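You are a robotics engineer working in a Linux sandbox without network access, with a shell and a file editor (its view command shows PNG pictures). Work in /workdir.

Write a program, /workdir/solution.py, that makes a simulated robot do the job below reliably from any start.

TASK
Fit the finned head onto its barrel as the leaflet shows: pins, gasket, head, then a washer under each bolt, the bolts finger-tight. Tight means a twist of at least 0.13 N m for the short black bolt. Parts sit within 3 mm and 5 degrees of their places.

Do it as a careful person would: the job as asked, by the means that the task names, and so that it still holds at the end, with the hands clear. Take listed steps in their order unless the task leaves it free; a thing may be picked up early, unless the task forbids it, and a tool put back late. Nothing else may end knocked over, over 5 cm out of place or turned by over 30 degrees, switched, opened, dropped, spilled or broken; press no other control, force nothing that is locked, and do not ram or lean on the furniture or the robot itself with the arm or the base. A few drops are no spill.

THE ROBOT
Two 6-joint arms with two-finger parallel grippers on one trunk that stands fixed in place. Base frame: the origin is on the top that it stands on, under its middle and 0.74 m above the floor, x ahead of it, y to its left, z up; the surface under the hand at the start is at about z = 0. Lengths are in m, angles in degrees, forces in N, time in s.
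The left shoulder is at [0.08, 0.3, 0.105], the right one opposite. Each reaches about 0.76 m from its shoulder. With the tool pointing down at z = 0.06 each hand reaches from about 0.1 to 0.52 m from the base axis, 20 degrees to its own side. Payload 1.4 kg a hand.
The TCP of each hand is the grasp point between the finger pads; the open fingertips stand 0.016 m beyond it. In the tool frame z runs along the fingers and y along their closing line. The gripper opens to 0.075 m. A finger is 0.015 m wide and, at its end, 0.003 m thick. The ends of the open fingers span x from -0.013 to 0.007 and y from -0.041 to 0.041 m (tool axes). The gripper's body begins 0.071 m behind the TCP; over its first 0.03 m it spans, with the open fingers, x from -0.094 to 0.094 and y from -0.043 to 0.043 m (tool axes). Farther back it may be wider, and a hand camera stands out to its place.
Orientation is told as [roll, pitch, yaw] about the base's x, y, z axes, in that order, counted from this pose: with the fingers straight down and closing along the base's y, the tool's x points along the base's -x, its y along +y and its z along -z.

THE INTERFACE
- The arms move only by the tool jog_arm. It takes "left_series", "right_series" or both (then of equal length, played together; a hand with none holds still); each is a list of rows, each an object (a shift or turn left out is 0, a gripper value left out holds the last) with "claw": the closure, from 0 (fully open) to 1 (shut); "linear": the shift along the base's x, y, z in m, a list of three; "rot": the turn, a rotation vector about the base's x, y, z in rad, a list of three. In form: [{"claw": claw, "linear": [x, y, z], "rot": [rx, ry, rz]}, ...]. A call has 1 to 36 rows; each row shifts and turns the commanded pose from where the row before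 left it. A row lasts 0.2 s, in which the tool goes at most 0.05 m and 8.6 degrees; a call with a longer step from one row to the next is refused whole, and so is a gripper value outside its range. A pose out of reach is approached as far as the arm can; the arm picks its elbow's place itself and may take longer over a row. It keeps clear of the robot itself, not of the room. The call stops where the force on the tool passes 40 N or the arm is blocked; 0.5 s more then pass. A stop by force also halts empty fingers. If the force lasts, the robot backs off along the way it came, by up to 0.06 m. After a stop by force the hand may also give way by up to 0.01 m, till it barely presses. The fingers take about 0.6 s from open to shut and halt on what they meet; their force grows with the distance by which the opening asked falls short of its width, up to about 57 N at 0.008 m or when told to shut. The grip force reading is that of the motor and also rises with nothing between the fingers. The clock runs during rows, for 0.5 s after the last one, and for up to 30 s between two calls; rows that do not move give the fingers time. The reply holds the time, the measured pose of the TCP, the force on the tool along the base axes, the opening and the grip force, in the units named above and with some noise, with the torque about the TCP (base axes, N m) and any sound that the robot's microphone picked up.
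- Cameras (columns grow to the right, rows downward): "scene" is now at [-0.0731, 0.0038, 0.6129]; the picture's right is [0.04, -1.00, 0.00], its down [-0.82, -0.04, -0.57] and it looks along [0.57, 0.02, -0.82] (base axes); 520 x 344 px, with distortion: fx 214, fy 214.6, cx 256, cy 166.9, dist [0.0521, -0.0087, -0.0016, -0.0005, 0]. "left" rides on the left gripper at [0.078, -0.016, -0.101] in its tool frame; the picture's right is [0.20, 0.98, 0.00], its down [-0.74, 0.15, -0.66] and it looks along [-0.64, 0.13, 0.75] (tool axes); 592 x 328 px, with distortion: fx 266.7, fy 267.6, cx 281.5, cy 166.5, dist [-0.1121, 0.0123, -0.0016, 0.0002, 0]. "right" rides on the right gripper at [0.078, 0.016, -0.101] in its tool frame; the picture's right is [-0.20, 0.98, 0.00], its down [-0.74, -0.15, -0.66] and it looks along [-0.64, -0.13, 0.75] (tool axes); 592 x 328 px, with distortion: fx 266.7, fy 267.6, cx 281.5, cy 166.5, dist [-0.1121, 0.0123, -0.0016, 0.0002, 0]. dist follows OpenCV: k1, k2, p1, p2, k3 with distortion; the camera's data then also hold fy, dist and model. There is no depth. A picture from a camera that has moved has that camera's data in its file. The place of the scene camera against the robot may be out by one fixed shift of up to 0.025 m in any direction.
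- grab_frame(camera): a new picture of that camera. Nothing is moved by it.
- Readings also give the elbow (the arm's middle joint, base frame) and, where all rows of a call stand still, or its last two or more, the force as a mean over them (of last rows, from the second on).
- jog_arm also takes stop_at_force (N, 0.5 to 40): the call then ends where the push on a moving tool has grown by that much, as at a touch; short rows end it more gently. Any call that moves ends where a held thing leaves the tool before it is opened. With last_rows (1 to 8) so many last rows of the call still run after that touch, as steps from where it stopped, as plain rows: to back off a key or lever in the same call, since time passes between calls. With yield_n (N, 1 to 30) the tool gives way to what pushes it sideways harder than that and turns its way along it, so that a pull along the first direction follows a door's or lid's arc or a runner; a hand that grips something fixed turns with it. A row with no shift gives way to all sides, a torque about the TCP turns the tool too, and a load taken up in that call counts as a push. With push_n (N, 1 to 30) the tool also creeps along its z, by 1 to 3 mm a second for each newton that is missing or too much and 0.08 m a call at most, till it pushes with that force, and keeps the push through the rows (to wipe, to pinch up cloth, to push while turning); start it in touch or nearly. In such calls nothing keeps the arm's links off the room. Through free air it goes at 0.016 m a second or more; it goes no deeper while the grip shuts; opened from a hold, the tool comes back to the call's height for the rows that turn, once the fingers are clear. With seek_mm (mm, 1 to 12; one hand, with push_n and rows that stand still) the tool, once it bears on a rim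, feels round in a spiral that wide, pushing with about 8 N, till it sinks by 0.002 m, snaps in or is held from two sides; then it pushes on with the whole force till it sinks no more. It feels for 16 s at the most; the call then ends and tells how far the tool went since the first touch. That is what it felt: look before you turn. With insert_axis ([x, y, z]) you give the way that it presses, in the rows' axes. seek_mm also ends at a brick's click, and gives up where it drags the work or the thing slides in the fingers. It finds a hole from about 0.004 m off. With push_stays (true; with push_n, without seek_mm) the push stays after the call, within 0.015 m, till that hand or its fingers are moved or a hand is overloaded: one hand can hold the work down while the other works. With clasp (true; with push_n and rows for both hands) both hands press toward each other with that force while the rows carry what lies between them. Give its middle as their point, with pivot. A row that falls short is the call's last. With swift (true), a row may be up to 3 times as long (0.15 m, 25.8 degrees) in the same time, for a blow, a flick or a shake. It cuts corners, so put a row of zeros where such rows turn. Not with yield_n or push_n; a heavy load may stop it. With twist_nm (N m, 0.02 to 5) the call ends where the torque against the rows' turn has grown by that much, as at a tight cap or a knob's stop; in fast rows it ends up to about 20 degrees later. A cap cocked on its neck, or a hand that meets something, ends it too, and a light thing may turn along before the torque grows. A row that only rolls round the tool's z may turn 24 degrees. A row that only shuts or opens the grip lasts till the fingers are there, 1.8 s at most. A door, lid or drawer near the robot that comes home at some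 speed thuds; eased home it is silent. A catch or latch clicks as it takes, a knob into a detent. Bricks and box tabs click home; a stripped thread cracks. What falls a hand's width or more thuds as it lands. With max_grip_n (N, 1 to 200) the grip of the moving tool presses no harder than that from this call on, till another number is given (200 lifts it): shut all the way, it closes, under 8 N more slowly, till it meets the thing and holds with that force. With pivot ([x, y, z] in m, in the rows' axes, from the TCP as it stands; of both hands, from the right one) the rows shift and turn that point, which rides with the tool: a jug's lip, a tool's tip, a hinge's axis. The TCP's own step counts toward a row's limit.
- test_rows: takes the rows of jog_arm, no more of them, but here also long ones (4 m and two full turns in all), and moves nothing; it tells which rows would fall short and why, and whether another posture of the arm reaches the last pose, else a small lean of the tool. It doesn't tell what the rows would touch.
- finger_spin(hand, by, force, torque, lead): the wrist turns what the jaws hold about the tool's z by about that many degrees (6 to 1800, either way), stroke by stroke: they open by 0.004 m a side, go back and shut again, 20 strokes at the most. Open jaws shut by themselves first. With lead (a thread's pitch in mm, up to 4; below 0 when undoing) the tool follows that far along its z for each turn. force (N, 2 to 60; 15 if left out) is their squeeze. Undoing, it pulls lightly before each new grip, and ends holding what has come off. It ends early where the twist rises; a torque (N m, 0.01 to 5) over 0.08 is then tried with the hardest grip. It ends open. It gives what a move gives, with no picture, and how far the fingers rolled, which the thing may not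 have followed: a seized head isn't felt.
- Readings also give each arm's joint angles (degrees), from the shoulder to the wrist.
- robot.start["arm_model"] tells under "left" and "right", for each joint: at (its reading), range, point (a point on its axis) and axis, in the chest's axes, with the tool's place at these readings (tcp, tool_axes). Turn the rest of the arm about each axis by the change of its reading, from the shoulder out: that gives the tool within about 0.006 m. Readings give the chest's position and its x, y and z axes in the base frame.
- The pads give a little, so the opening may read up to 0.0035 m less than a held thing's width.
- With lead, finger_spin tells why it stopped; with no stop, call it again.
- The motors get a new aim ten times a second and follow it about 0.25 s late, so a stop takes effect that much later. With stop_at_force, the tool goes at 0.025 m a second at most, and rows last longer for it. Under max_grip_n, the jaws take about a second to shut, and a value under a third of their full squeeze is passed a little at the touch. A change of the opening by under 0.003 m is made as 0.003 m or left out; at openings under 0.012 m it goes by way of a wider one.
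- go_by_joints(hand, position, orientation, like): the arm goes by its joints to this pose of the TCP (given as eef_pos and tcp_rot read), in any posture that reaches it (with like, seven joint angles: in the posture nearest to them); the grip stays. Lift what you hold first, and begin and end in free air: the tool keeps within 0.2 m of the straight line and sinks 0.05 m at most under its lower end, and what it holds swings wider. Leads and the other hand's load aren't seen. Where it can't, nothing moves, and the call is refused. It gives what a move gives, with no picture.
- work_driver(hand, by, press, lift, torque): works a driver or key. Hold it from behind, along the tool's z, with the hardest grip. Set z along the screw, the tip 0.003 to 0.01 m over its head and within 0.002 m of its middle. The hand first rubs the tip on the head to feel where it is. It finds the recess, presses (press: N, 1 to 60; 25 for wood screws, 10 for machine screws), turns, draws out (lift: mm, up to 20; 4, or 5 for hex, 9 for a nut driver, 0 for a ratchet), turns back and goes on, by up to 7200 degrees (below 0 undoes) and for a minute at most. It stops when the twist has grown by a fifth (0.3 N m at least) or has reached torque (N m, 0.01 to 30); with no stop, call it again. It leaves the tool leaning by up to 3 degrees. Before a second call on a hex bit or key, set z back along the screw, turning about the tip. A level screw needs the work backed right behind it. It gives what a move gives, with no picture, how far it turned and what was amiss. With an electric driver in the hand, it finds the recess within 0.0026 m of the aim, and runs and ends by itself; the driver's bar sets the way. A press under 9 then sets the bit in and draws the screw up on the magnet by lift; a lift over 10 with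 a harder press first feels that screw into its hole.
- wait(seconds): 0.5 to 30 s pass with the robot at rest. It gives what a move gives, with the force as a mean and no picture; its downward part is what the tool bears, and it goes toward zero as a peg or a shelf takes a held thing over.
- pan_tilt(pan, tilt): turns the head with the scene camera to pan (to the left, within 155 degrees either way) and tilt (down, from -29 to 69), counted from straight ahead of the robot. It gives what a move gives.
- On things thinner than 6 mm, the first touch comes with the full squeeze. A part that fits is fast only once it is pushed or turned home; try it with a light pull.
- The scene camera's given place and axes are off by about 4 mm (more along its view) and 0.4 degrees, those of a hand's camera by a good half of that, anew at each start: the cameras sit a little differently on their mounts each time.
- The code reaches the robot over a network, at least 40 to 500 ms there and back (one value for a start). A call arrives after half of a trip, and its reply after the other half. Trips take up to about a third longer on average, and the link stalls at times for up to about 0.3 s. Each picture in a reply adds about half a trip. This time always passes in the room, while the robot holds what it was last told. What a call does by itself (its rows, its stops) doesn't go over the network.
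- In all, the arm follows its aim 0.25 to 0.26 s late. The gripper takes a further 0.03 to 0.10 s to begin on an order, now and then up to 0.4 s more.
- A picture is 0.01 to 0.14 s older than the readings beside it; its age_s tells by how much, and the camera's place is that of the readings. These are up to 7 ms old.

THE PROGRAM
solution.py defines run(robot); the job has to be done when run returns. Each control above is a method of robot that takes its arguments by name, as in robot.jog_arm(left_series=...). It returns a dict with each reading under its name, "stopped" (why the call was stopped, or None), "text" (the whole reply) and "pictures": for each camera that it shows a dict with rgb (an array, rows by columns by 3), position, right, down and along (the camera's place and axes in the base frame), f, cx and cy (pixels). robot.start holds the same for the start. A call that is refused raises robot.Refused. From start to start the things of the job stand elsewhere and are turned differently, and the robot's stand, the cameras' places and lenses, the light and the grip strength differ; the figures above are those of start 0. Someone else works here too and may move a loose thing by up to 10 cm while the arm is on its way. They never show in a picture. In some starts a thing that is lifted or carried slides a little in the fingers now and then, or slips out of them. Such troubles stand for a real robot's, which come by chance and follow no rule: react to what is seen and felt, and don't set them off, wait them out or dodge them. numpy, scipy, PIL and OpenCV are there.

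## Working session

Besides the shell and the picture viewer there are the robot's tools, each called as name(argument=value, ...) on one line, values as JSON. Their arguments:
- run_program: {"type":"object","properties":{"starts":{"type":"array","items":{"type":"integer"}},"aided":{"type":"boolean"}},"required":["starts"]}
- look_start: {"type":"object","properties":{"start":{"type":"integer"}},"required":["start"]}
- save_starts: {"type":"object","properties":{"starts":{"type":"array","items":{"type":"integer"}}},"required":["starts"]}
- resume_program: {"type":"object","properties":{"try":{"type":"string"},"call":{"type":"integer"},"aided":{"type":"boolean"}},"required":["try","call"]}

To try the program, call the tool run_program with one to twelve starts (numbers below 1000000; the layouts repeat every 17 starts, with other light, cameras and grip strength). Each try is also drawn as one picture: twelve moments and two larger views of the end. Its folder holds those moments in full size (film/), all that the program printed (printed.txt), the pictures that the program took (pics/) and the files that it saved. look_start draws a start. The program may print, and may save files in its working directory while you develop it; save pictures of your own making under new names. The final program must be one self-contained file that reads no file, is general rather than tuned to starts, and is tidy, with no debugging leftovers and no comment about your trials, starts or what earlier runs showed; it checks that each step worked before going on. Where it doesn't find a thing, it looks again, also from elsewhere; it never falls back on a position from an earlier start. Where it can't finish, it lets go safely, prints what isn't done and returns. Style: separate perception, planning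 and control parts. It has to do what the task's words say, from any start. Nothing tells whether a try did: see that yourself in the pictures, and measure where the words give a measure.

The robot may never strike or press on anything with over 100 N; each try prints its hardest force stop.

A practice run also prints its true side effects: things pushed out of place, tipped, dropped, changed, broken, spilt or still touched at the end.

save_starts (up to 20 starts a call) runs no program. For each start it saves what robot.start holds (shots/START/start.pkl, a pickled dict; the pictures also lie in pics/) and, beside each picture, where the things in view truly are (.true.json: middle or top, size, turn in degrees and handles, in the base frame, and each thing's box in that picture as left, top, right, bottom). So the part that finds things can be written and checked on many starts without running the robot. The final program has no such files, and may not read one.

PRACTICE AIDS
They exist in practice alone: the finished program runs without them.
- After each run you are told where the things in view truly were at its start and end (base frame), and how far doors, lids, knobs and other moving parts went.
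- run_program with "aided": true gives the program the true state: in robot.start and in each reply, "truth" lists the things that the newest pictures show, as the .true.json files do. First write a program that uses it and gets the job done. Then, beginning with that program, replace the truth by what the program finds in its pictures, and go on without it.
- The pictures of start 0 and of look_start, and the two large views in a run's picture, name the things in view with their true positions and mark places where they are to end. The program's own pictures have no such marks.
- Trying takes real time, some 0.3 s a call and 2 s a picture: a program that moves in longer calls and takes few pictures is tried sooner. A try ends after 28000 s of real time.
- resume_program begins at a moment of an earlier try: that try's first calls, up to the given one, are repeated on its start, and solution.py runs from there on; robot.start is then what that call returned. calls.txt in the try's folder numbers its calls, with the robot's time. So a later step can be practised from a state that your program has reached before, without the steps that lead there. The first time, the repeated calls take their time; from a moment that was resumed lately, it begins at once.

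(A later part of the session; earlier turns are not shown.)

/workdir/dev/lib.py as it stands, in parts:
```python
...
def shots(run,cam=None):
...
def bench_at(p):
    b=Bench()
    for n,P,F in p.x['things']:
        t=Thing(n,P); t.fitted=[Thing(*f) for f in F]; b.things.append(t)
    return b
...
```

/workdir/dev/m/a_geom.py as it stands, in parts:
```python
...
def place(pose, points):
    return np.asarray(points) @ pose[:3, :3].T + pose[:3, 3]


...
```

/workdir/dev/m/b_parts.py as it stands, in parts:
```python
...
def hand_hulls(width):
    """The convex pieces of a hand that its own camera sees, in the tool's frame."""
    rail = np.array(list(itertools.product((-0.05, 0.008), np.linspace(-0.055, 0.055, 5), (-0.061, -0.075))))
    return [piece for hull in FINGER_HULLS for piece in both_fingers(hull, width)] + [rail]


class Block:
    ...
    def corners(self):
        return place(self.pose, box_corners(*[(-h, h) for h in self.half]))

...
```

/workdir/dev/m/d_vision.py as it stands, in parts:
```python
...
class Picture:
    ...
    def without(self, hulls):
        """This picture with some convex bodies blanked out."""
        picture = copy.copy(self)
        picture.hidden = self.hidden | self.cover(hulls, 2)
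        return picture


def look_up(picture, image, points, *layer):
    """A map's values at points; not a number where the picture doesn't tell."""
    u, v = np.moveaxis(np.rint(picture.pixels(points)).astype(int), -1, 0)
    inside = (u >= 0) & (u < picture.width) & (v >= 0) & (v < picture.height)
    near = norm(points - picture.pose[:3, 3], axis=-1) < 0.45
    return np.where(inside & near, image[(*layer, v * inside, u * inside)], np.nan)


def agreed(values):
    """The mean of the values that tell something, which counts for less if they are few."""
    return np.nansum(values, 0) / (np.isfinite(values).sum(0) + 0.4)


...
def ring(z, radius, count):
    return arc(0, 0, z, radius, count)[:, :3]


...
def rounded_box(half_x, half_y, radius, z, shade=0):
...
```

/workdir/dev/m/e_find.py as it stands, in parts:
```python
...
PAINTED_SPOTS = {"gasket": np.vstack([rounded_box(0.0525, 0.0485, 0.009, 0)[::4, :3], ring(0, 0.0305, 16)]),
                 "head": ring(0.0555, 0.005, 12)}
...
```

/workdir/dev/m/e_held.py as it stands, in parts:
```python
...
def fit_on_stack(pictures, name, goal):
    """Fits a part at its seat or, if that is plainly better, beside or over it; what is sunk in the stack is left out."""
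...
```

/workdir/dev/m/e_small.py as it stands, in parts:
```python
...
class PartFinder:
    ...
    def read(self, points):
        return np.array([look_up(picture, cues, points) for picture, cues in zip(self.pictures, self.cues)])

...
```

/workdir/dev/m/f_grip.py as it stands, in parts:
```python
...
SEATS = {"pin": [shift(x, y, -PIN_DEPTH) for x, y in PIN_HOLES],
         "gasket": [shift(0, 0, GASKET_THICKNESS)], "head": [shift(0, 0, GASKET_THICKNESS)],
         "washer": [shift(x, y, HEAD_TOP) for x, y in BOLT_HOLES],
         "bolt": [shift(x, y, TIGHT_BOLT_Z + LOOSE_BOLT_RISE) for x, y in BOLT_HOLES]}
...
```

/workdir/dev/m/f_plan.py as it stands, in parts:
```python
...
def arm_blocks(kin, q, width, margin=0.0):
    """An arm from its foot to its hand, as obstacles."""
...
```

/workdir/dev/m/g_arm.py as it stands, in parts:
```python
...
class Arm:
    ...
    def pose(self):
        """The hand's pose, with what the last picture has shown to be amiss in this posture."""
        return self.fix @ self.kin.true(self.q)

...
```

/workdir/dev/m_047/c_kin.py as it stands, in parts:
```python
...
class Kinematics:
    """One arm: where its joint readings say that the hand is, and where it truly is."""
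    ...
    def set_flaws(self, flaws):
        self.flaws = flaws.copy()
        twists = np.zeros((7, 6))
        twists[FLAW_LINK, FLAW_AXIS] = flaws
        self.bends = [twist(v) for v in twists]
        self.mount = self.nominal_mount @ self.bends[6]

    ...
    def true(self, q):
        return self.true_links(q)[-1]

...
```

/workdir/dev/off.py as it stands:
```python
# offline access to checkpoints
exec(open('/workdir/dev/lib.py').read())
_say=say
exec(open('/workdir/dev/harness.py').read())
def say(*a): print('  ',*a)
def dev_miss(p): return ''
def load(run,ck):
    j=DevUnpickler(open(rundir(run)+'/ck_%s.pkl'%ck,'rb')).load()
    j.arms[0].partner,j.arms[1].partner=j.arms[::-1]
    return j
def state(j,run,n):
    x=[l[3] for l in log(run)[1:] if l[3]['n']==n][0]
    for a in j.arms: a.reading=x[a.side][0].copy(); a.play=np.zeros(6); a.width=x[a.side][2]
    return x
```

```bash
cd /workdir/dev; cat m/h_work.py
```

```text
# ---------------------------------------------------------------- control: moving about and looking

LANDMARKS = ("barrel", "gasket", "head", "gasket board", "bolt board")
SMALL_THINGS_LAYER = Block.on(np.eye(4), 0.3, 0, 0, 0.07, 1, 1)


class Workplace:
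    """Both arms at the table: leads them about, and finds out with their cameras what is where."""

    def __init__(self, robot):
        self.robot = robot
        self.arms = [Arm(robot, side) for side in ("left", "right")]
        self.arms[0].partner, self.arms[1].partner = self.arms[::-1]
        self.calibration = Calibration([arm.kin for arm in self.arms])
        self.bench, self.scene_offset, self.posts = Bench(), np.zeros(3), {}
        self.last_seen, self.doubts_barrel = {}, False

    def nearer_first(self, point):
        return sorted(self.arms, key=lambda arm: norm(point - arm.kin.base))

    def obstacles(self, arm, but=(), other_at=None):
        other = arm.partner
        return [TABLE, MAST, *arm_blocks(other.kin, other.q if other_at is None else other_at, other.width, ARMS_APART),
                *self.bench.blocks(but)]

    def room(self, arm, width=0.0):
        load = arm.part and np.vstack([block.corners() for block in arm.part.blocks()])
        return Room(arm.kin, [*self.obstacles(arm), SMALL_THINGS_LAYER], max(arm.width, width), load)

    def apart(self, arm, q, other_q):
        """How much room an arm has from the other one."""
        other = arm.partner
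        return Room(arm.kin, arm_blocks(other.kin, other_q, other.width, ARMS_APART), arm.width).round_all(q)

    def go(self, arm, q, **options):
        """Leads an arm through free air; sends the other one to its rest if that is in the way."""
        if np.abs(q - arm.q).max() < 1.5:
            return
        other, width = arm.partner, max(arm.width, options.get("width") or 0)
        if other.part is None and self.apart(arm, q, other.q) < 0.015:
            self.park(other)
        try:
            way = self.room(arm, width).route(arm.q, q)
        except NoRoom:
            if other.part is None and np.abs(other.q - PARKED).max() > 5:
                other.travel(self.room(other).route(other.q, PARKED, thorough=True))
            way = self.room(arm, width).route(arm.q, q, thorough=True)
        arm.travel(way, **options)

    def park(self, arm):
        self.go(arm, PARKED)

    def aligned_picture(self, arm, things, hulls=()):
        """A picture by which the hand's pose has been set right against known things, and whether that worked."""
        picture = arm.picture()
        leeway = spread(2, 0.4) if things == [self.bench["barrel"]] else spread(0.8, 0.2)
        correction = self.bench.register(picture.without(hulls), things, leeway)
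        if correction is not None:
            picture.pose, arm.fix = correction @ picture.pose, correction @ arm.fix
        return picture, correction is not None

    # -- the large things

    def scene_pictures(self):
        for pan, tilt in ((0, 55), (25, 60), (-25, 60), (0, 42)):
            self.robot.pan_tilt(pan=pan, tilt=tilt)
            picture = Picture(self.robot.grab_frame(camera="scene")["pictures"]["scene"])
            picture.pose = shift(*self.scene_offset) @ picture.pose
            yield picture

    def find_from_afar(self, names):
        """Finds large things roughly with the scene camera, whose place is set right by what is known."""
        poses, shapes = {}, {**SHAPES, **{thing.name: thing.outline for thing in self.bench.things}}
        for picture in self.scene_pictures():
            known = [thing for thing in self.bench.all(*LANDMARKS) if thing.name not in names]
            if known:
                correction = self.bench.register(picture, known, spread(6, 0.4))
                picture.pose = picture.pose if correction is None else correction @ picture.pose
            elif "barrel" not in poses:
                barrel = find_large(picture, "barrel", shapes["barrel"], poses)
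                self.scene_offset[2] = 0 if barrel is None else DECK_Z - barrel[2, 3]
                picture.pose = shift(*self.scene_offset) @ picture.pose
            for name in names:
                pose = None if name in poses else find_large(picture, name, shapes[name], poses)
                if pose is not None:
                    poses[name] = upright(*pose[:2, 3], LEVELS[name], yaw_of(pose))
            if len(poses) == len(names):
                return poses
        raise Trouble("not found: " + ", ".join(name for name in names if name not in poses))

    def fit_large(self, picture, thing):
        shape = self.bench.shape(thing)
        if self.calibration.count(kin=picture.kin) < 2:
            return locate(picture, [thing.pose], shape, 56)
        fit = track([picture], thing.pose, shape, spread(3, 0.7), (5, 4, 3, 2, 2))
        if fit.score > 0.75 and self.calibration.count(thing=thing):
            return fit
        poses = [thing.pose @ turn(2, yaw) for yaw in (-4, -2, 0, 2, 4)]
        anew = locate_level(picture, poses, shape, 28, spread((10, 10, 3), (0.7, 0.7, 3)))
        return anew if anew.score > fit.score + 0.05 else fit

    def sight(self, picture, things):
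        """Fits the large things that a hand's picture shows; gives those that were found."""
        found = []
        for thing in things:
            eye, others = picture.pose[:3, 3], self.bench.blocks([thing])
            edges = place(thing.pose, thing.outline(place(inv(thing.pose), eye))[:, :3])
            least = 0.35 if "board" in thing.name else 0.5
            if norm(eye - thing.pose[:3, 3]) > 0.42 or view_of(picture, picture.pose, edges, others).mean() < least:
                continue
            fit = self.fit_large(picture, thing)
            fit.score < 0.7 and say(thing.name, 'score %.2f shown %.2f' % (fit.score, fit.shown), untwist(inv(thing.pose) @ fit.pose) / U6)  # DEV
            if fit.score > 0.6 and fit.shown > 0.3:
                self.calibration.add(picture, thing, fit)
                found.append(thing)
                self.check_front(picture, thing, fit)
        return found

    def check_front(self, picture, thing, fit):
        if thing.name in FRONTS and not thing.fitted:
            exact = copy.copy(picture)
            exact.pose = thing.pose @ inv(self.calibration.sightings[-1][3])
            thing.front_evidence += front_evidence(exact, thing, self.bench.blocks([thing]))
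            if thing.front_evidence < 0:
                self.calibration.turn_round(thing)

    def go_to_best(self, arm, views, merit, wanted, allowed=lambda q: True):
        """Takes the hand's camera to the best of some viewpoints that has room."""
        room = self.room(arm)
        ranked = [q for q, _ in sorted(views, key=lambda v: np.abs(v[0] - arm.q).max() / 4000 - merit(*v))]
        for need in (wanted, 0.7 * wanted):
            for q in itertools.islice((q for q in ranked if room.round_all(q) > need and allowed(q)), 4):
                try:
                    way = room.route(arm.q, q, need)
                except NoRoom:
                    continue
                if np.abs(q - arm.q).max() > 1:
                    arm.travel(way)
                return
        raise NoRoom("no place to look from")

    def calibrate(self, arm):
        """Looks at the barrel from several postures, which shows how the arm differs from its readings."""
        barrel, pictures = self.bench["barrel"], []
        deck = place(barrel.pose, DECK_OUTLINE[::6, :3])
        views = [(q, camera) for q, camera in viewpoints(arm.kin, [barrel.pose[:3, 3]], (0.17, 0.27), (-10, 30))
                 if unit(camera[:3, 3] - barrel.pose[:3, 3])[2] > 0.6 and view_of(arm.lens, camera, deck, []).mean() > 0.9]
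        for _ in range(6):
            first = not pictures
            self.go_to_best(arm, views, lambda q, _: self.calibration.gain(arm.kin, q, barrel) / 16
                            - first * norm(q[4:] - (90, 0)) / 300, (0.06, 0.04, 0.03)[len(pictures)])
            picture = arm.picture()
            views = [view for view in views if np.abs(view[0] - arm.q).max() > 10]
            if self.sight(picture, [barrel]):
                self.scene_offset[:2] = (barrel.pose - barrel.first_pose)[:2, 3]
                for thing in self.bench.things:
                    if not self.calibration.count(thing=thing):
                        thing.pose = shift(*self.scene_offset[:2]) @ thing.first_pose
                if not first:
                    self.sight(picture, self.bench.all(*LANDMARKS[1:]))
                pictures.append(picture)
            if len(pictures) == 3:
                return pictures
        raise Trouble(f"the {arm.side} hand's camera doesn't find the barrel")

    def make_sure_of_front(self, thing):
        """Looks at a thing from further sides till it is plain which way its front points."""
        for arm in self.nearer_first(thing.pose[:3, 3]) * 2:
            if thing.front_evidence > 0.45 and self.calibration.count(thing=thing):
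                return
            others = self.bench.blocks([thing])
            edges = place(thing.pose, thing.outline(Z)[::5, :3])

            def merit(_, camera):
                fronts = [front_view(arm.lens, camera, thing.pose @ turn(2, yaw), thing.name, others) for yaw in (0, 180)]
                return max(fronts) + 2 * min(view_of(arm.lens, camera, edges, others).mean(), 0.8)
            self.park(arm.partner)
            views = [view for view in viewpoints(arm.kin, [edges.mean(0)], (0.17, 0.3), (-10, 45))
                     if np.abs(view[0] - arm.q).max() > 15]
            self.go_to_best(arm, views, merit, 0.03)
            self.sight(arm.picture(), self.bench.all(*LANDMARKS))
        if thing.front_evidence < 0.15:
            raise Trouble(f"the front of the {thing.name} can't be made out")

    def find_barrel_again(self):
        """Finds the barrel if it isn't where it was; it keeps what has been fitted to it."""
        for arm in self.arms:
            self.park(arm)
        old, pose = self.bench["barrel"], self.find_from_afar(["barrel"])["barrel"]
        if norm((pose - old.pose)[:2, 3]) > 0.01:
            barrel = Thing("barrel", min((pose, pose @ turn(2, 180)), key=lambda p: norm(p - old.pose)))
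            barrel.fitted, barrel.front_evidence, self.posts = old.fitted, bool(old.fitted), {}
            self.bench.things[self.bench.things.index(old)] = barrel
            self.make_sure_of_front(barrel)

    def search_for_plate(self, name):
        """Looks for the gasket or the head: round where it was last, then wherever the scene camera sees its colour."""
        def spots():
            yield self.last_seen[name]
            for arm in self.arms:
                self.park(arm)
            yield from [spot for picture in self.scene_pictures() for spot in patches(picture, *PAINTS[name])[:1]]
        for spot in spots():
            arm = self.nearer_first(spot)[0]
            self.park(arm.partner)
            with self.bench.supposing(Thing(name, self.bench["barrel"].pose @ SEATS[name][0])):
                pictures = self.comb(arm, shift(*spot[:2]), (0.04, 0.04), 3)
            self.align(pictures)
            pose = find_aslant(pictures, name)
            if pose is not None:
                self.bench.things.append(Thing(name, pose))
                return self.make_sure_of_front(self.bench[name])
        raise Trouble(f"the {name} isn't found")

    def view_stack(self, arm, marks, cover, hulls=(), liking=lambda camera: 0, allowed=lambda q: True, aligning=True):
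        """A picture from a place where the hand's camera sees some points on or over the stack, and the stack to align it by."""
        barrel = self.bench["barrel"]
        stack, others = place(barrel.pose, barrel.outline(Z)[::8, :3]), self.bench.blocks([barrel]) * aligning
        if arm not in self.posts:
            self.posts[arm] = list(viewpoints(arm.kin, [barrel.pose[:3, 3] + 0.03 * Z], (0.16, 0.42), (-15, 55), 2500, 150))

        def shown(camera):
            return view_of(arm.lens, camera, marks, cover).mean(), view_of(arm.lens, camera, stack, others).mean()

        def merit(_, camera):
            sight = marks.mean(0) - camera[:3, 3]
            return (2 * np.minimum(shown(camera), (1, 0.85)).sum() - 4 * max(norm(sight), 0.17)
                    - 2 * abs(unit(sight)[2] + 0.65) + liking(camera))
        views = self.posts[arm] + [(arm.q, arm.kin.true(arm.q) @ arm.kin.mount)]
        views = [(q, camera) for q, camera in views if min(shown(camera)) > 0.35]
        for _ in range(3):
            self.go_to_best(arm, views, merit, 0.03, allowed)
            picture, aligned = self.aligned_picture(arm, [barrel], hulls) if aligning else (arm.picture(), True)
            if aligned:
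                say('   view merit %.2f' % merit(0, picture.pose), 'sight', marks.mean(0) - picture.pose[:3, 3])  # DEV
                return picture
            views = [view for view in views if np.abs(view[0] - arm.q).max() > 20]
        self.doubts_barrel = True
        raise Trouble("the barrel isn't where it was")

    def seat_pictures(self, part):
        """Pictures from two sides of a place on the stack where a part may be."""
        marks, cover = place(part.pose, marks_of(part.name)), self.bench.blocks()
        marks = marks[np.min([block.distance(marks) for block in cover], 0) > 0]
        arm, pictures = self.nearer_first(part.middle)[0], []

        def liking(camera):
            return sum(2 * min(norm((camera - picture.pose)[:3, 3]) / 0.15, 1) for picture in pictures)
        with self.bench.supposing(part):
            self.park(arm.partner)
            for _ in range(2):
                pictures.append(self.view_stack(arm, marks, cover, liking=liking, aligning=part.name not in FRONTS))
        return pictures

    # -- the small parts

    def comb(self, arm, middle, half, count, pictures=(), calibrating=False):
        """Takes pictures till the table round a place has been seen from several sides."""
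        grid = box_corners(*[np.arange(-h - 0.1, h + 0.101, 0.02) for h in half], [0])
        weights = np.exp(-norm(np.maximum(np.abs(grid[:, :2]) - half, 0), axis=1) / 0.08)
        spots, blocks, pictures = place(middle, grid), self.bench.blocks(), list(pictures)
        tops = heights([block for thing in self.bench.all(*LANDMARKS) for block in thing.blocks()], spots)
        spots[:, 2] = tops + 0.012
        weights = weights * within_reach(spots) * np.where(tops > 0.037, 3, 1) * (tops < 0.0385)
        spots, weights = spots[weights > 0], weights[weights > 0]
        coverage = Coverage(spots, weights, blocks)
        views = list(viewpoints(arm.kin, spots[weights > 0.5 * min(weights.max(), 1)], (0.2, 0.3), (-25, 15)))
        for picture in pictures:
            coverage.add(picture)
        for _ in range(count):
            self.go_to_best(arm, views, lambda _, camera: coverage.gain(arm.lens, camera), 0.03)
            pictures.append(arm.picture())
            if calibrating:
                self.sight(pictures[-1], self.bench.all(*LANDMARKS))
            coverage.add(pictures[-1])
        return pictures

    def align(self, pictures):
        for picture in pictures:
            picture.pose = picture.kin.true(picture.q) @ picture.kin.mount
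            correction = self.bench.register(picture, self.bench.all(*LANDMARKS), spread(1.2, 0.3))
            picture.pose = picture.pose if correction is None else correction @ picture.pose

    def missing(self, name):
        """How many parts of a kind are neither fitted nor known to lie somewhere."""
        return len(SEATS[name]) - len(self.bench.known(name))

    def note_parts(self, name, pictures, middle, radius, on_stack=False):
        """Adds the parts that some pictures show round a place to what is known."""
        for part in PartFinder(name, pictures, self.bench, on_stack).find(middle, radius):
            part.trust -= 0.1 * sum(overlap(part, other) for other in self.bench.disproved if other.name == name)
            say('   candidate', name, '%.2f' % part.trust, part.middle * 1e3, 'L' * bool(lies(part.pose)), dev_miss(part)) if part.trust > 0.6 else None  # DEV
            if part.trust > SURE and self.missing(name) and not any(overlap(part, other) for other in self.bench.known(name)):
                self.bench.things.append(part)

    def search_for(self, name):
        """Looks for missing small parts: round where one was last, then all over the table."""
        wanted, last_seen = self.missing(name), self.last_seen[name] * (1, 1, 0)
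        tiles = sorted(box_corners((0.3, 0.46), (-0.42, -0.21, 0, 0.21, 0.42), [0]), key=lambda p: norm(p - last_seen))
        for middle in ([last_seen] * 2 + tiles) * 2:
            arm = self.nearer_first(middle)[0]
            self.park(arm.partner)
            pictures = self.comb(arm, shift(*middle), (0.09, 0.09), 4)
            self.align(pictures)
            self.note_parts(name, pictures, middle, 0.2)
            if self.missing(name) < wanted:
                return
        raise Failure(f"a {name} is nowhere to be found")

    def look_at_hands(self):
        """Finds how the cameras sit on the hands, and takes the arms out of the scene camera's view."""
        for arm in self.arms:
            self.calibration.see_fingers(arm.kin, arm.picture(self.robot.start["pictures"][arm.side]), arm.width)
            arm.travel([PARKED])
            self.calibration.see_fingers(arm.kin, arm.picture(), arm.width)
            arm.grip(0.026)
            arm.picture()

    def survey(self):
        """Calibrates the arms and finds everything."""
        for arm in self.arms:
            self.park(arm)
        self.scene_offset, self.posts = np.zeros(3), {}
        poses = self.find_from_afar(list(LEVELS))
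        self.bench.things = [Thing(name, poses[name]) for name in LEVELS]
        pictures = {}
        for arm, name in zip(self.arms, ("gasket board", "bolt board")):
            seen = self.calibrate(arm)
            pictures[name] = self.comb(arm, self.bench[name].pose, BODIES[name][0][4:], 6, seen, calibrating=True)
            self.park(arm)
            if not self.calibration.count(thing=self.bench[name]):
                raise Trouble(f"the hand's camera doesn't find the {name}")
        self.bench["leaflet"].pose = self.find_from_afar(["leaflet"])["leaflet"]
        for board, names in (("gasket board", ["pin"]), ("bolt board", ["washer", "bolt"])):
            self.align(pictures[board])
            for name in names:
                self.last_seen[name] = self.bench[board].pose[:3, 3]
                self.note_parts(name, pictures[board], self.last_seen[name], 0.26)
        for name in FRONTS:
            self.make_sure_of_front(self.bench[name])
```

```bash
cd /workdir/dev; cat m/g_arm.py m/f_grip.py
```

```text
# ---------------------------------------------------------------- control: one arm

OPEN_WIDTH = 0.075
# By how many degrees a joint trails its aim: at no load, and for each N m of load.
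FRICTION, FRICTION_PER_LOAD = np.array([0.33, 0.34, 0.3, 0.55, 0.53, 0.58]), np.array([0, 0.11, 0.1, 0.28, 0.5, 0])
DROOP = np.array([0, 0.15, 0.2, 0.07, 0, 0])
GIVE = np.array([0.72, 0.7, 0.76, 3.5, 6.0, 4.0])     # degrees for each N m
WEIGHTS = {"pin": 0.15, "gasket": 1.0, "head": 5.5, "washer": 0.1, "bolt": 0.35}
KICK_GAIN, LARGEST_NUDGE = np.array([0.6, 0.6, 0.63, 0.7, 0.62, 0.45]), 3.5


class Arm:
    """Moves one arm, whose soft joints stick and lag, and takes its camera's pictures."""

    def __init__(self, robot, side):
        self.robot, self.side = robot, side
        self.kin = Kinematics(side)
        self.reading, self.play = None, np.zeros(6)
        self.read(robot.start)
        self.aim, self.aim_known = self.reading.copy(), False
        self.extra_kick, self.kicked = np.zeros((2, 6)), np.zeros((2, 6), bool)
        self.fix, self.lens = np.eye(4), None
        self.part, self.partner, self.is_shut = None, None, False

    def note(self, reply):
        """Takes in a reply for both arms, since one that rests may creep."""
        for arm in (self, self.partner):
            arm.read(reply)
        return reply

    def read(self, reply):
        """Takes this arm's readings; the rounded joint angles are sharpened by the hand's pose."""
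        def value(name):
            return np.array(reply[f"{self.side}_{name}"], float)

        q = np.delete(value("joint angles"), 2)
        read = frame(Rotation.from_euler("xyz", value("tcp_rot"), degrees=True).as_matrix(), value("eef_pos"))
        weight = 1 / spread(0.05, 0.04)
        rows = np.vstack([self.kin.slopes(q) * weight[:, None], np.eye(6) / 0.04])
        misses = gap(self.kin.nominal(q), read @ FINGERS_DOWN) * weight
        q = q + np.linalg.lstsq(rows, np.r_[misses, np.zeros(6)], rcond=None)[0]
        if self.reading is not None:
            self.play = np.clip(self.play - (q - self.reading), -BACKLASH, BACKLASH)
        self.reading, self.width, self.torque = q, float(value("gripper_width")), value("wrist_torque")
        self.force = value("wrist_force")  # DEV

    @property
    def q(self):
        return self.reading + self.play

    @property
    def pose(self):
        """The hand's pose, with what the last picture has shown to be amiss in this posture."""
        return self.fix @ self.kin.true(self.q)

    def solve(self, pose, margin=0.5):
        q = self.kin.solve(inv(self.fix) @ pose, margin)
        if q is None:
            raise Trouble("a pose is out of the arm's reach")
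        return q

    def hulls(self):
        return [place(self.pose, hull) for hull in hand_hulls(self.width)]

    def picture(self, data=None):
        picture = Picture(data or self.robot.grab_frame(camera=self.side)["pictures"][self.side])
        picture.pose, picture.kin, picture.q = self.pose @ self.kin.mount, self.kin, self.q
        picture.hidden = picture.cover(self.hulls())
        self.lens = picture
        return picture

    # -- the joints' aim

    def load(self, q):
        """The torques from the weight of the part in hand, whose pose counts from the hand's."""
        if self.part is None:
            return np.zeros(6)
        frames = self.kin.links(q)
        return WEIGHTS[self.part.name] * self.kin.levers(frames, place(frames[-1] @ self.part.pose, 0.018 * Z))

    def band(self, q):
        """How far each joint's aim must lead it before it moves."""
        return FRICTION + FRICTION_PER_LOAD * np.abs(self.kin.torques(q) + self.load(q))

    def holding(self, q):
        """The aim at which the joints rest at q with nothing to spare on either side."""
        return q - DROOP - GIVE * self.load(q) + (self.extra_kick[0] - self.extra_kick[1]) / 2

    def dragging(self, q, step):
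        return self.holding(q) + self.band(q) * np.clip(step / 0.3, -1, 1)

    def lose_aims(self):
        """Notes that a stop has set the aims of both arms to where they stood."""
        for arm in (self, self.partner):
            arm.aim, arm.aim_known = arm.holding(arm.reading), False

    def regain_aim(self):
        """Sets the aim afresh after a call that has changed it in a way of its own."""
        if not self.aim_known:
            self.extra_kick[:], self.kicked[:] = 0, False
            self.aim = np.clip(self.holding(self.reading), LOWER + 1, UPPER - 1)
            pose = self.kin.nominal(self.aim)
            angles = Rotation.from_matrix((pose @ FINGERS_DOWN)[:3, :3]).as_euler("xyz", degrees=True)
            self.note(self.robot.go_by_joints(hand=self.side, position=list(pose[:3, 3]), orientation=list(angles),
                                              like=list(np.insert(self.aim, 2, 0))))
            self.aim_known = True

    def rows_to(self, start, goal, speed):
        """Rows that carry the joints' aim evenly from start to goal."""
        count = 1
        while True:
            poses = [self.kin.nominal(start + (goal - start) * i / count) for i in range(count + 1)]
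            steps = np.array([gap(a, b) for a, b in zip(poses, poses[1:])])
            excess = max(norm(steps[:, :3], axis=1).max() / 0.045, norm(steps[:, 3:], axis=1).max() / 0.14) / speed
            if excess <= 1:
                return [{"linear": list(s[:3]), "rot": list(s[3:])} for s in steps]
            count = max(count + 1, int(count * excess))

    def run(self, way, speed=1.0, width=None, **options):
        """Leads the joints' aim through waypoints; tells why the arm stopped short, if it did."""
        way = [np.clip(q, LOWER + 0.3, UPPER - 0.3) for q in way]
        speeds = np.broadcast_to(speed, len(way))
        rows = [row for a, b, v in zip([self.aim] + way, way, speeds) for row in self.rows_to(a, b, v)]
        if width is not None:
            self.is_shut = width == 0
            rows[0]["claw"] = float(np.clip(1 - width / OPEN_WIDTH, 0, 1))
        self.aim = way[-1]
        for first in range(0, len(rows), 36):
            reply = self.note(self.robot.jog_arm(**{f"{self.side}_series": rows[first:first + 36]}, **options))
            if reply["stopped"] or "short by" in reply["text"]:
                self.lose_aims()
                return (reply["stopped"] or "fell short of its aim").split(";")[0]
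        return None

    def run_through(self, way, speed=1.0, width=None, **options):
        reason = self.run(way, speed, width, **options)
        if reason:
            raise Trouble(f"the arm {reason}")

    # -- moves

    def travel(self, way, speed=0.8, width=None):
        """Goes through free air by joint waypoints."""
        self.regain_aim()
        self.extra_kick *= 0.5
        self.fix, self.kicked[:] = np.eye(4), False
        goal = way[-1]
        step = goal - ([self.reading] + way)[-2]
        slowing = goal - step * min(1, 3 / max(np.abs(step).max(), 1e-6))
        aims = [self.holding(q) for corner in way[:-1] for q in (corner, corner)]
        aims += [self.dragging(slowing, step)] + [self.dragging(goal, step)] * 4 + [self.holding(goal)]
        self.run_through(aims, [speed] * (len(aims) - 5) + [0.2, 1, 1, 1, 1], width)

    def slide(self, goal, speed=0.2, **options):
        """Moves the hand straight to a pose."""
        self.regain_aim()
        start = self.pose
        step = gap(start, goal)
        way = [self.solve(shift(*step[:3] * share) @ turned_about(start, start[:3, 3], step[3:] * share))
               for share in (0.25, 0.5, 0.75, 1)]
        steps = np.diff([self.q] + way, axis=0) * len(way)
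        aims = [self.dragging(q, step) for q, step in zip(way, steps)]
        aims = [self.dragging(self.reading, steps[0])] + aims + [aims[-1]] * 2 + [self.holding(way[-1])]
        self.run_through(aims, [1] + [speed] * len(way) + [1] * 3, **options)

    def rise(self, height):
        """Moves the hand straight up or down; at the edge of its reach, by the shoulder alone."""
        goal = shift(0, 0, height) @ self.pose
        if self.kin.solve(inv(self.fix) @ goal, 1) is None:
            self.lower(-height, 0.2)
        else:
            self.slide(goal)

    def nudge(self, step):
        """Kicks the joints on by small angles, and learns how hard each has to be kicked."""
        start, sign, side = self.reading, np.sign(step), (step < 0).astype(int)
        beyond = np.minimum(np.abs(step) / KICK_GAIN, np.abs(step) + 0.4) + self.extra_kick.mean(0)
        rest = self.holding(start + step)
        kick = self.holding(start) + sign * (1.1 * self.band(start) + beyond)
        rest[0] += sign[0] * 0.8 * FRICTION[0]
        self.run_through([kick, kick, rest, rest])
        short = (step - (self.reading - start)) * sign
        stuck = (short > 0.75 * np.abs(step)) & (step != 0)
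        lesson = np.clip(short, -0.8, 0.8) + 0.08 * stuck
        self.extra_kick[side, range(6)] += lesson
        self.extra_kick[1 - side, range(6)] -= 0.5 * lesson * (np.abs(lesson) > 0.35) * ~self.kicked[1 - side, range(6)]
        self.kicked[side, range(6)] |= step != 0

    def settle(self, goal, at=PINCH, slack=0.5, height_slack=1.5, twist_slack=2.0, rounds=10):
        """Brings a point on the hand within so many millimetres of where a pose would have it."""
        for _ in range(rounds):
            miss = np.r_[place(goal, at) - place(self.pose, at), gap(self.pose, goal)[3:]] / spread(1, 1)
            if norm(miss[:2]) < slack and abs(miss[2]) < height_slack and abs(miss[5]) < twist_slack:
                return True
            slopes = self.kin.slopes(self.q, at) / spread(1, 1)[:, None]
            step = self.cheapest_step(slopes, miss, np.array([slack, slack, height_slack, 1.2, 1.2, twist_slack]))
            if np.abs(step).max() > LARGEST_NUDGE:
                say('   big step', step, miss)  # DEV
                self.slide(goal)
            else:
                self.nudge(step)
        return False

    @staticmethod
    def cheapest_step(slopes, miss, slack):
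        """The joint step that best cancels a miss, counting how unsurely each joint obeys."""
        scatter = np.array([0.13, 0.16, 0.25, 0.14, 0.09, 0.1])
        slopes, miss = slopes / slack[:, None], miss / slack
        best = np.inf, None
        for used in map(np.array, itertools.product((False, True), repeat=6)):
            if used.any():
                step = np.zeros(6)
                step[used] = np.linalg.lstsq(slopes[:, used], miss, rcond=None)[0]
                unsure = scatter * used * np.clip(0.4 + 2 * np.abs(step), 0, 1.2)
                cost = norm(slopes @ step - miss) ** 2 + norm(slopes * unsure) ** 2
                best = min(best, (cost, step), key=lambda b: b[0])
        return best[1]

    def lower(self, depth, speed=0.06):
        """Lowers the hand by its shoulder alone, so that it keeps its course; it gives way softly."""
        self.regain_aim()
        step = np.array([0, -depth / self.kin.slopes(self.q, PINCH)[2, 1], 0, 0, 0, 0])
        aim = self.dragging(self.reading + step, step)
        self.run([self.dragging(self.reading, step), aim, aim, aim], [1, speed, 1, 1])

    def feel_for_hole(self):
        """Presses lightly down and feels round till the part in hand sinks."""
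        self.note(self.robot.jog_arm(**{f"{self.side}_series": [{}] * 4}, push_n=4, seek_mm=3, insert_axis=[0, 0, -1]))
        self.lose_aims()

    def rest(self):
        """Stops pressing on whatever the hand touches."""
        self.regain_aim()
        self.run([self.holding(self.reading)] * 2)

    def grip(self, width, force=200):
        self.run([self.aim] * 4, width=width, max_grip_n=force)
        return self.width

    def sweep(self, way, width, force=200):
        """Opens or shuts the fingers, and then leads the joints briskly along a curved way."""
        self.regain_aim()
        steps = np.gradient(np.array(way), axis=0)
        aims = [self.dragging(q, step) for q, step in zip(way, steps)]
        self.run_through([self.aim] + aims + [aims[-1], self.holding(way[-1])], 2.2, width, max_grip_n=force, swift=True)


# ---------------------------------------------------------------- planning: grips

PAD = np.array([(x, 0, z) for z in np.arange(3, 15.5, 0.5) for x in np.arange(6, -16, -0.5)
                if z < 14.4 + 0.16 * x and x > -6.5 - 0.88 * (13.5 - z)]) * MM
HOVER, SPIN_OPENING, DETOUR_COST = 0.06, 0.031, 1.5

# Where the parts belong, counted from the barrel; the bolts as they rest before they are turned.
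HEAD_TOP = GASKET_THICKNESS + BOSS_HEIGHT
TIGHT_BOLT_Z, LOOSE_BOLT_RISE, THREAD_LEAD = HEAD_TOP + WASHER_THICKNESS - SHANK_LENGTH, 0.0065, 0.0015
SEATS = {"pin": [shift(x, y, -PIN_DEPTH) for x, y in PIN_HOLES],
         "gasket": [shift(0, 0, GASKET_THICKNESS)], "head": [shift(0, 0, GASKET_THICKNESS)],
         "washer": [shift(x, y, HEAD_TOP) for x, y in BOLT_HOLES],
         "bolt": [shift(x, y, TIGHT_BOLT_Z + LOOSE_BOLT_RISE) for x, y in BOLT_HOLES]}
# How high over its seat a part first meets the stack, and how high over it the fingers let go.
FITTING = {"pin": (0.012, 0.0), "gasket": (0.012, 0.005), "head": (0.01, 0.0), "washer": (0.0, 0.001),
           "bolt": (0.0385, 0.008)}


class Grip:
    """A way to hold a part: the hand's pose in the part's frame, its opening before, the width after, and a cost.

    The open hand may come down a little aside, so that one finger fits between the part and a wall.
    """

    def __init__(self, pose, opening, width, cost=0.0, aside=0.0):
        self.pose, self.opening, self.width, self.cost = pose, opening, width, cost
        self.open_pose = pose @ shift(0, aside, 0)


def pinch(lean, floor, top, depth=1.0):
    """The hand leaning on a round part, its fingertips down to a floor and at most a depth past the part's axis."""
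    pose, side = tool_pose((0, 0, 0), 0, lean), np.sign(lean)
    pad = place(pose, PAD)
    rise = floor - pad[:, 2].min()
    past = pad[:, 0] * side
    return shift(-side * max(past[pad[:, 2] + rise < top].mean(), past.max() - depth), 0, rise) @ pose


def end_grips(floor, top, opening, width, depths, blind_cost):
    """Grips on a rod's upper end; with the hand leaning backward, its camera looks along the rod and misses the tip."""
    upright_grips = [Grip(pinch(lean, floor, top), opening, width, abs(lean - 22) / 60) for lean in (5, 15, 25, 35)]
    return upright_grips + [Grip(pinch(lean, floor, top, depth), opening, width, cost + 0.4 * k) for k, depth in enumerate(depths)
                            for lean, cost in ((44, 0.5), (52, 0.6), (60, 0.9), (-36, blind_cost), (-45, blind_cost))]


def side_grips(name, places, opening, width):
    """Grips across a rod that lies, good only for laying it down elsewhere."""
    grips = [Grip(shift(0, 0, s) @ turn(1, -90) @ tool_pose((0, 0, 0), heading, lean) @ shift(-0.002 * (lean > 0), 0, -0.011),
                  opening, width, k / 10 + abs(lean) / 100)
             for k, s in enumerate(places) for heading in (0, 180) for lean in (0, -12, 20)]
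    shut, body = np.vstack(both_fingers(FINGER_SKIN, width + 0.003)), Thing(name, np.eye(4)).blocks()
    grips = [grip for grip in grips if min(block.distance(place(grip.pose, shut)).min() for block in body) > 0]
    return grips + [Grip(grip.pose, opening, width, grip.cost + 1.2, aside) for grip in grips for aside in (-0.0035, 0.0035)]


def length_grips(length):
    """Grips on both ends of a rod that lies, for where its sides can't be got at."""
    return [Grip(shift(0, 0, length / 2) @ turn(1, -90) @ tool_pose((0, 0, 0), heading, lean) @ shift(-x, 0, -z),
                 length + 0.012, length - 0.001, 0.8 + lean / 80)
            for heading in (90, 270) for lean, x, z in ((0, 0, 0.011), (20, 0.002, 0.012), (40, 0.0042, 0.0127))]


# Where the fingers take the gasket, one in its bore and one outside: the place, the width there and the hand's heading.
GASKET_HOLDS = [(x, y, width, heading + half_turn) for half_turn in (0, 180)
                for x, y, width, heading in ((0.0414, -0.003, 0.028, 90), (-0.0414, -0.003, 0.028, 90), (0, 0.0394, 0.024, 0))]
# For a gasket that lies flat on something, which the fingertips touch before they close.
FLAT_GRIPS = [Grip(upright(x, y, 0, heading) @ pinch(lean, -0.0008, 0.001), 0.043, width, 2 + abs(lean) / 20)
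              for lean in (-6, 4, 14, 24) for x, y, width, heading in GASKET_HOLDS]
GRIPS = {"pin": end_grips(0.0135, PIN_LENGTH, 0.02, 0.0085, (0.0038,), 1.2),
         "bolt": end_grips(0.049, BOLT_LENGTH, 0.028, 0.0177, (0.008, 0.006), 4.5),
         "washer": [Grip(pinch(lean, floor, WASHER_THICKNESS), 0.032, 0.022, cost + lean / 25)
                    for lean in (0, 8, 16, 24, 32) for floor, cost in ((-0.0013, 0), (0.0012, 0.8))],
         "gasket": [Grip(tool_pose((x, y, -0.001), heading, lean) @ shift(0.002, 0, -0.0095), 0.043, width, abs(lean - 12) / 60)
                    for lean in (0, 10, 20, 30) for x, y, width, heading in GASKET_HOLDS] + FLAT_GRIPS,
         "head": [Grip(tool_pose((0, 0, 0.046), heading, lean) @ shift(*-PINCH), 0.044, 0.0274, abs(lean - 22) / 60)
                  for lean in (5, 15, 25, 33) for heading in range(0, 360, 15)]}
DETOUR_GRIPS = {"head": GRIPS["head"], "washer": GRIPS["washer"], "gasket": [],
                "pin": side_grips("pin", (0.012,), 0.019, 0.0085) + length_grips(PIN_LENGTH) + GRIPS["pin"][4:],
                "bolt": side_grips("bolt", (0.029, 0.022, 0.015, 0.008), 0.018, 0.008) + side_grips("bolt", (0.056,), 0.028, 0.0177)
                + length_grips(BOLT_LENGTH) + GRIPS["bolt"][4:]}


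def like_poses(name, pose):
    """The poses in which a part looks the same."""
    if name in FRONTS:
        return [pose]
    ends = [np.eye(4)] if name == "bolt" else [np.eye(4), shift(0, 0, BODIES[name][0][3]) @ turn(1, 180)]
    return [pose @ end @ turn(2, spin) for end in ends for spin in range(0, 360, 10)]


class Transfer:
    """A plan for one arm to take a part with a grip and to set it down: on its seat or, as a detour, at a rest."""

    def __init__(self, arm, grip, start, goal, cost, rest=None):
        self.arm, self.grip, self.start, self.goal, self.cost = arm, grip, start, goal, cost
        self.rest, self.held = rest, inv(grip.pose)


class GripPlanner:
    """Chooses how an arm takes and sets down a part among the given obstacles."""

    def __init__(self, arm, name, seat, blocks, failed=()):
        self.arm, self.name, self.seat, self.blocks, self.failed = arm, name, seat, blocks, failed
        self.rooms, self.settings = {}, {}

    def cost(self, grip):
        """A grip costs more once it has gone wrong, and a little more once anything has with this arm."""
        return grip.cost + sum(0.25 + 0.5 * (plan.grip is grip) for plan in self.failed if plan.arm is self.arm)

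    def easiest(self, grip, poses, lift, raised=0.0):
        """The cost of the easiest of a part's poses for a grip, and that pose."""
        if grip.opening not in self.rooms:
            self.rooms[grip.opening] = Room(self.arm.kin, self.blocks, grip.opening)
        room, best = self.rooms[grip.opening], (np.inf, None)
        for pose in poses:
            hand = shift(0, 0, raised) @ pose @ (grip.pose if raised else grip.open_pose)
            if hand[2, 2] < -0.45 and abs(hand[2, 1]) < 0.37:
                cost = room.strain(hand, lift) + 5 * hand[2, 1] ** 2
                if cost < best[0]:
                    eye = place(shift(0, 0, 0.03) @ hand, self.arm.kin.mount[:3, 3])
                    cost += 1.5 * (1 - in_sight(eye, place(pose, CORES.get(self.name, [Z * 0.05])) + 0.004 * Z,
                                                self.blocks).mean()) * (raised == 0)
                best = min(best, (cost, pose), key=lambda b: b[0])
        return best

    def taking(self, grip, pose):
        return self.easiest(grip, like_poses(self.name, pose), HOVER)

    def setting(self, grip):
        if grip not in self.settings:
            entry, release = FITTING[self.name]
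            self.settings[grip] = self.easiest(grip, like_poses(self.name, self.seat)[:36], entry - release + 0.03, release + 0.003)
        return self.settings[grip]

    def transfer(self, start, limit):
        """The cheapest plan to bring the part from a pose to its seat, if one costs less than a limit."""
        best = None
        for cost, grip in sorted(((self.cost(grip), grip) for grip in GRIPS[self.name]), key=lambda g: g[0]):
            take, first = self.taking(grip, start) if cost < limit else (np.inf, None)
            put, last = self.setting(grip) if cost + take < limit else (np.inf, None)
            if cost + take + put < limit:
                limit = cost + take + put
                best = Transfer(self.arm, grip, first, last, limit)
        return best

    def free_spots(self, other_arm=None, count=8):
        """Flat places with room round them, the handiest for this arm and the one that follows first."""
        spots = box_corners(np.arange(0.16, 0.47, 0.02), np.arange(-0.42, 0.43, 0.02), [0])
        ground = [block for block in self.blocks if block.corners()[:, 2].max() < 0.01]
        levels = heights(ground, spots[:, None] + ring(0, 0.017 if self.name == "washer" else 0.04, 8))
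        spots[:, 2] = levels.max(1)
        room = np.min([block.distance(spots + 0.008 * Z) for block in self.blocks if block not in ground], 0)
        stretch = np.max([np.abs(norm(spots - arm.kin.base, axis=1) - 0.29) for arm in (self.arm, other_arm or self.arm)], 0)
        merit = (np.minimum(room, 0.065) - 0.12 * stretch + 0.005 * (spots[:, 2] > 0)
                 - (np.ptp(levels, axis=1) > 0.001) - (room < 0.04) - (stretch > 0.17))
        for _ in range(count):
            if merit.max() > -0.5:
                spot = spots[merit.argmax()]
                merit[norm(spots - spot, axis=1) < 0.05] = -1
                yield spot, ground

    def rests(self, start, other_arm):
        """Groups of poses in which a part may be laid down: a large one turned where it is, a small one on a free spot."""
        if self.name in FRONTS:
            near = [block for block in self.blocks if block.corners()[:, 2].max() > start[2, 3] + 0.001]
            for rest in (start @ turn(2, yaw) for yaw in (90, -90, 60, -60, 120, -120, 30, -30, 150, -150)):
                body = skin(Thing(self.name, rest).blocks()[0].corners(), 0.01)
                if min(block.distance(body).min() for block in near) > 0.003:
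                    yield [rest]
        else:
            yaws = np.arange(0, 360, 20.0)
            for spot, ground in self.free_spots(other_arm):
                yield lying(self.name, ground, np.tile(spot, (len(yaws), 1)), yaws) if self.name in KEELS else [shift(*spot)]

    def laying(self, grip, rest):
        poses = [rest, rest @ turn(2, 180)] if lies(rest) else like_poses(self.name, rest)[:36]
        return self.easiest(grip, poses, HOVER, 0.002)

    def detour(self, start, onward_planner, limit):
        """The cheapest plan to lay a part down so that the next planner's arm can take it as its seat needs."""
        least = min(onward_planner.cost(grip) + onward_planner.setting(grip)[0] for grip in GRIPS[self.name])
        takings = [(*self.taking(grip, start), grip) for grip in DETOUR_GRIPS[self.name]
                   if DETOUR_COST + self.cost(grip) + least < limit]
        takings = sorted(((cost + self.cost(grip) + DETOUR_COST, first, grip) for cost, first, grip in takings), key=lambda t: t[0])
        takings, best = [taking for taking in takings if taking[0] + least < limit][:40 if self.name in FRONTS else 8], None
        for rests in self.rests(start, onward_planner.arm) if takings else []:
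            for rest in rests:
                onward = onward_planner.transfer(rest, min(limit - takings[0][0], least + 3))
                for take, first, grip in takings if onward else []:
                    put, last = self.laying(grip, rest) if take + onward.cost < limit else (np.inf, None)
                    if take + put + onward.cost < limit:
                        limit = take + put + onward.cost
                        best = Transfer(self.arm, grip, first, last, limit, rest)
            if best and best.cost < takings[0][0] + least + 1.2:
                break
        return best


def spinning(kin, blocks, top):
    """The cost, the lean and the first and last heading of the best strokes for turning a bolt with its top here."""
    room, headings, best = Room(kin, blocks, SPIN_OPENING), azimuth(kin, top) + np.arange(105, -106, -15), (np.inf,)
    for lean in (6, 13, 20, 27, 34, 41):
        strains = [room.strain(spin_pose(top, heading, lean), 0.03) for heading in headings]
        for steps in (8, 12):
            for k in range(len(headings) - steps):
                cost = max(strains[k:k + steps + 1]) + lean / 30 + 0.3 * (steps == 8)
                best = min(best, (cost, lean, headings[k], headings[k + steps]))
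    return best


def spin_pose(top, heading, lean):
    return upright(*top, heading) @ pinch(lean, -0.008, 0)
```

```bash
cd /workdir/dev; cat > t2.py <<'EOF'
exec(open('off.py').read())
import glob,os
def share(q,pose,spots,t1,t2):
    r,g,b=np.moveaxis((q.smooth+8)/np.median(q.smooth+8,(0,1)),-1,0)
    m=(r>t1*g)&(g>t2*b)
    return agreed(look_up(q,np.where(q.hidden,np.nan,m),place(pose,spots)))
inner=np.vstack([rounded_box(0.0505, 0.0465, 0.009, 0)[::4, :3], ring(0, 0.0305, 16)])
for d in sorted(glob.glob('../runs/04[678]_start*')):
    r=os.path.basename(d); S=None
    for line in open(d+'/out.txt'):
        if 'inspect gasket' in line:
            S=S or shots(r)
            n=int(line[1:].split()[0]); q=[q for q in S if q.n<=n][-1]; B=bench_at(q)
            if 'barrel' not in [t.name for t in B.things]: continue
            seat=B['barrel'].pose@SEATS['gasket'][0]
            o=q.x['left' if q.cam=='right' else 'right']; k=Kinematics('left' if q.cam=='right' else 'right'); k.set_flaws(o[1])
            q=q.without([place(k.true(o[0]),h) for h in hand_hulls(o[2])]+[b.corners() for b in arm_blocks(k,o[0],o[2])[4:6]])
            f=fit_on_stack([q],'gasket',seat)
            print(r[:3],r[9:],n,'%.2f'%f.score,' '.join('%.2f'%share(q,f.pose,s,*t) for s in (PAINTED_SPOTS['gasket'],inner) for t in ((1.3,1.17),(1.2,1.1),(1.15,1.06))), line.split('inspect gasket')[1].strip()[-40:])
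EOF
time OMP_NUM_THREADS=1 python3 t2.py 2>&1 | tail -60
```

```text
046 53 139 0.91 0.97 0.97 0.97 0.97 0.97 0.97  0.03] {vs true [-1.2 -1.6  0.7] tilt 0}
046 56 147 0.79 0.95 0.97 0.97 0.95 0.95 0.95  0.26] {vs true [-0.8  0.8  0.2] tilt 0}
046 59 142 0.69 0.84 0.89 0.89 0.80 0.89 0.92  0.11] {vs true [-0.6  0.8  0.3] tilt 0}
046 62 139 0.73 0.93 0.93 0.95 0.93 0.95 0.95  0.5 ] {vs true [-1.3 -1.3  1.1] tilt 0}
046 63 142 0.88 0.97 0.97 0.97 0.97 0.97 0.97 -0.1 ] {vs true [-1.4 -0.9  0.6] tilt 0}
046 64 147 0.77 0.99 0.99 0.99 0.95 0.97 0.97 -0.45] {vs true [-1.3 -0.7  1.6] tilt 0}
046 65 138 0.84 0.97 0.97 0.97 0.95 0.97 0.97  0.64] {vs true [-0.2 -0.6  0.2] tilt 0}
046 67 136 0.70 0.83 0.93 0.97 0.87 0.97 0.99 -0.11] {vs true [ 0.9  1.2 -0.3] tilt 0}
046 71 132 0.62 0.76 0.87 0.95 0.79 0.89 0.95  0.44] {vs true [ 1.4  0.8 -0.1] tilt 0}
046 72 146 0.75 0.83 0.93 0.97 0.93 0.95 0.97 -0.08] {vs true [-0.7 -0.7  0.7] tilt 0}
046 74 154 0.81 0.88 0.95 0.95 0.91 0.97 0.97 -0.01] {vs true [ 0.5 -0.1  0.2] tilt 0}
046 78 133 0.84 0.95 0.95 0.95 0.95 0.95 0.95  0.35] {vs true [-0.3 -0.8  0.1] tilt 0}
047 85 159 0.76 0.88 0.95 0.97 0.92 0.95 0.95 -0.5 ] {vs true [ 0.5 -0.2  0.6] tilt 0}
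047 86 178 0.80 0.91 0.95 0.95 0.95 0.97 0.97  0.18] {vs true [-0.2  1.3 -0.4] tilt 0}
047 87 172 0.86 0.97 0.97 0.97 0.97 0.97 0.97 -0.12] {vs true [-1.  -2.   2.2] tilt 0}
047 88 195 0.86 0.99 0.99 0.99 0.99 0.99 0.99  0.46] {vs true [ 0.3 -0.8  0.4] tilt 0}
047 89 177 0.76 0.95 0.97 0.97 0.95 0.95 0.97  0.44] {vs true [-1.  -0.4 -0.1] tilt 0}
047 90 170 0.83 0.95 0.95 0.97 0.95 0.95 0.95 -0.03] {vs true [-0.9 -0.2  0.5] tilt 0}
047 91 153 0.89 0.97 0.97 0.97 0.97 0.97 0.97 -0.23] {vs true [-1.6 -1.5  2. ] tilt 0}
047 92 149 0.80 0.95 0.95 0.95 0.95 0.95 0.95 -0.06] {vs true [-0.3 -1.5  0.6] tilt 0}
047 94 203 0.77 0.85 0.90 0.92 0.88 0.92 0.97 -0.31] {vs true [ 0.2 -0.8 -0.2] tilt 0}
047 95 176 0.88 0.97 0.97 0.97 0.97 0.99 0.99  0.16] {vs true [-0.4 -0.8  1.1] tilt 0}
047 96 162 0.78 0.93 0.99 0.99 0.91 0.97 0.99  0.16] {vs true [-0.   1.2 -0.2] tilt 0}
047 99 141 0.80 0.95 0.95 0.97 0.95 0.97 0.97  0.71] {vs true [ 0.5 -0.7 -0.4] tilt 0}
048 102 159 0.52 0.34 0.37 0.37 0.32 0.34 0.34 04] {vs true [-20.6 -27.5  -2.1] tilt 0}
048 103 197 0.83 0.92 0.97 0.97 0.94 0.94 0.97  0.31] {vs true [ 0.1 -0.9  0.8] tilt 0}
048 104 154 0.71 0.56 0.86 0.97 0.65 0.90 0.97 -0.84] {vs true [-0.9  0.7 -0.4] tilt 0}
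048 105 129 0.70 0.00 0.00 0.00 0.00 0.00 0.00 6] {vs true [-43.7 -75.1  37. ] tilt 43}
048 106 133 0.69 0.00 0.00 0.00 0.00 0.00 0.00  {vs true [ -22.6 -122.    71.4] tilt 3}
048 107 126 0.70 0.00 0.00 0.00 0.00 0.00 0.00 {vs true [ -56.3 -159.8   75.3] tilt 11}
048 108 129 0.68 0.00 0.00 0.00 0.00 0.00 0.00  {vs true [ -40.5 -137.9   70.8] tilt 3}
048 109 134 0.63 0.06 0.06 0.06 0.06 0.06 0.06 {vs true [   4.2 -105.5   25.3] tilt 35}
048 110 131 0.62 0.02 0.02 0.02 0.00 0.00 0.02 5] {vs true [-48.  -98.   43.2] tilt 48}
048 112 152 0.72 0.00 0.00 0.00 0.00 0.00 0.00 6] {vs true [-55.1 -88.6  43.2] tilt 55}
048 113 135 0.65 0.00 0.00 0.00 0.00 0.00 0.00 vs true [-107.2 -107.    81.3] tilt 175}
real	0m15.567s
user	0m12.268s
sys	0m3.142s
```

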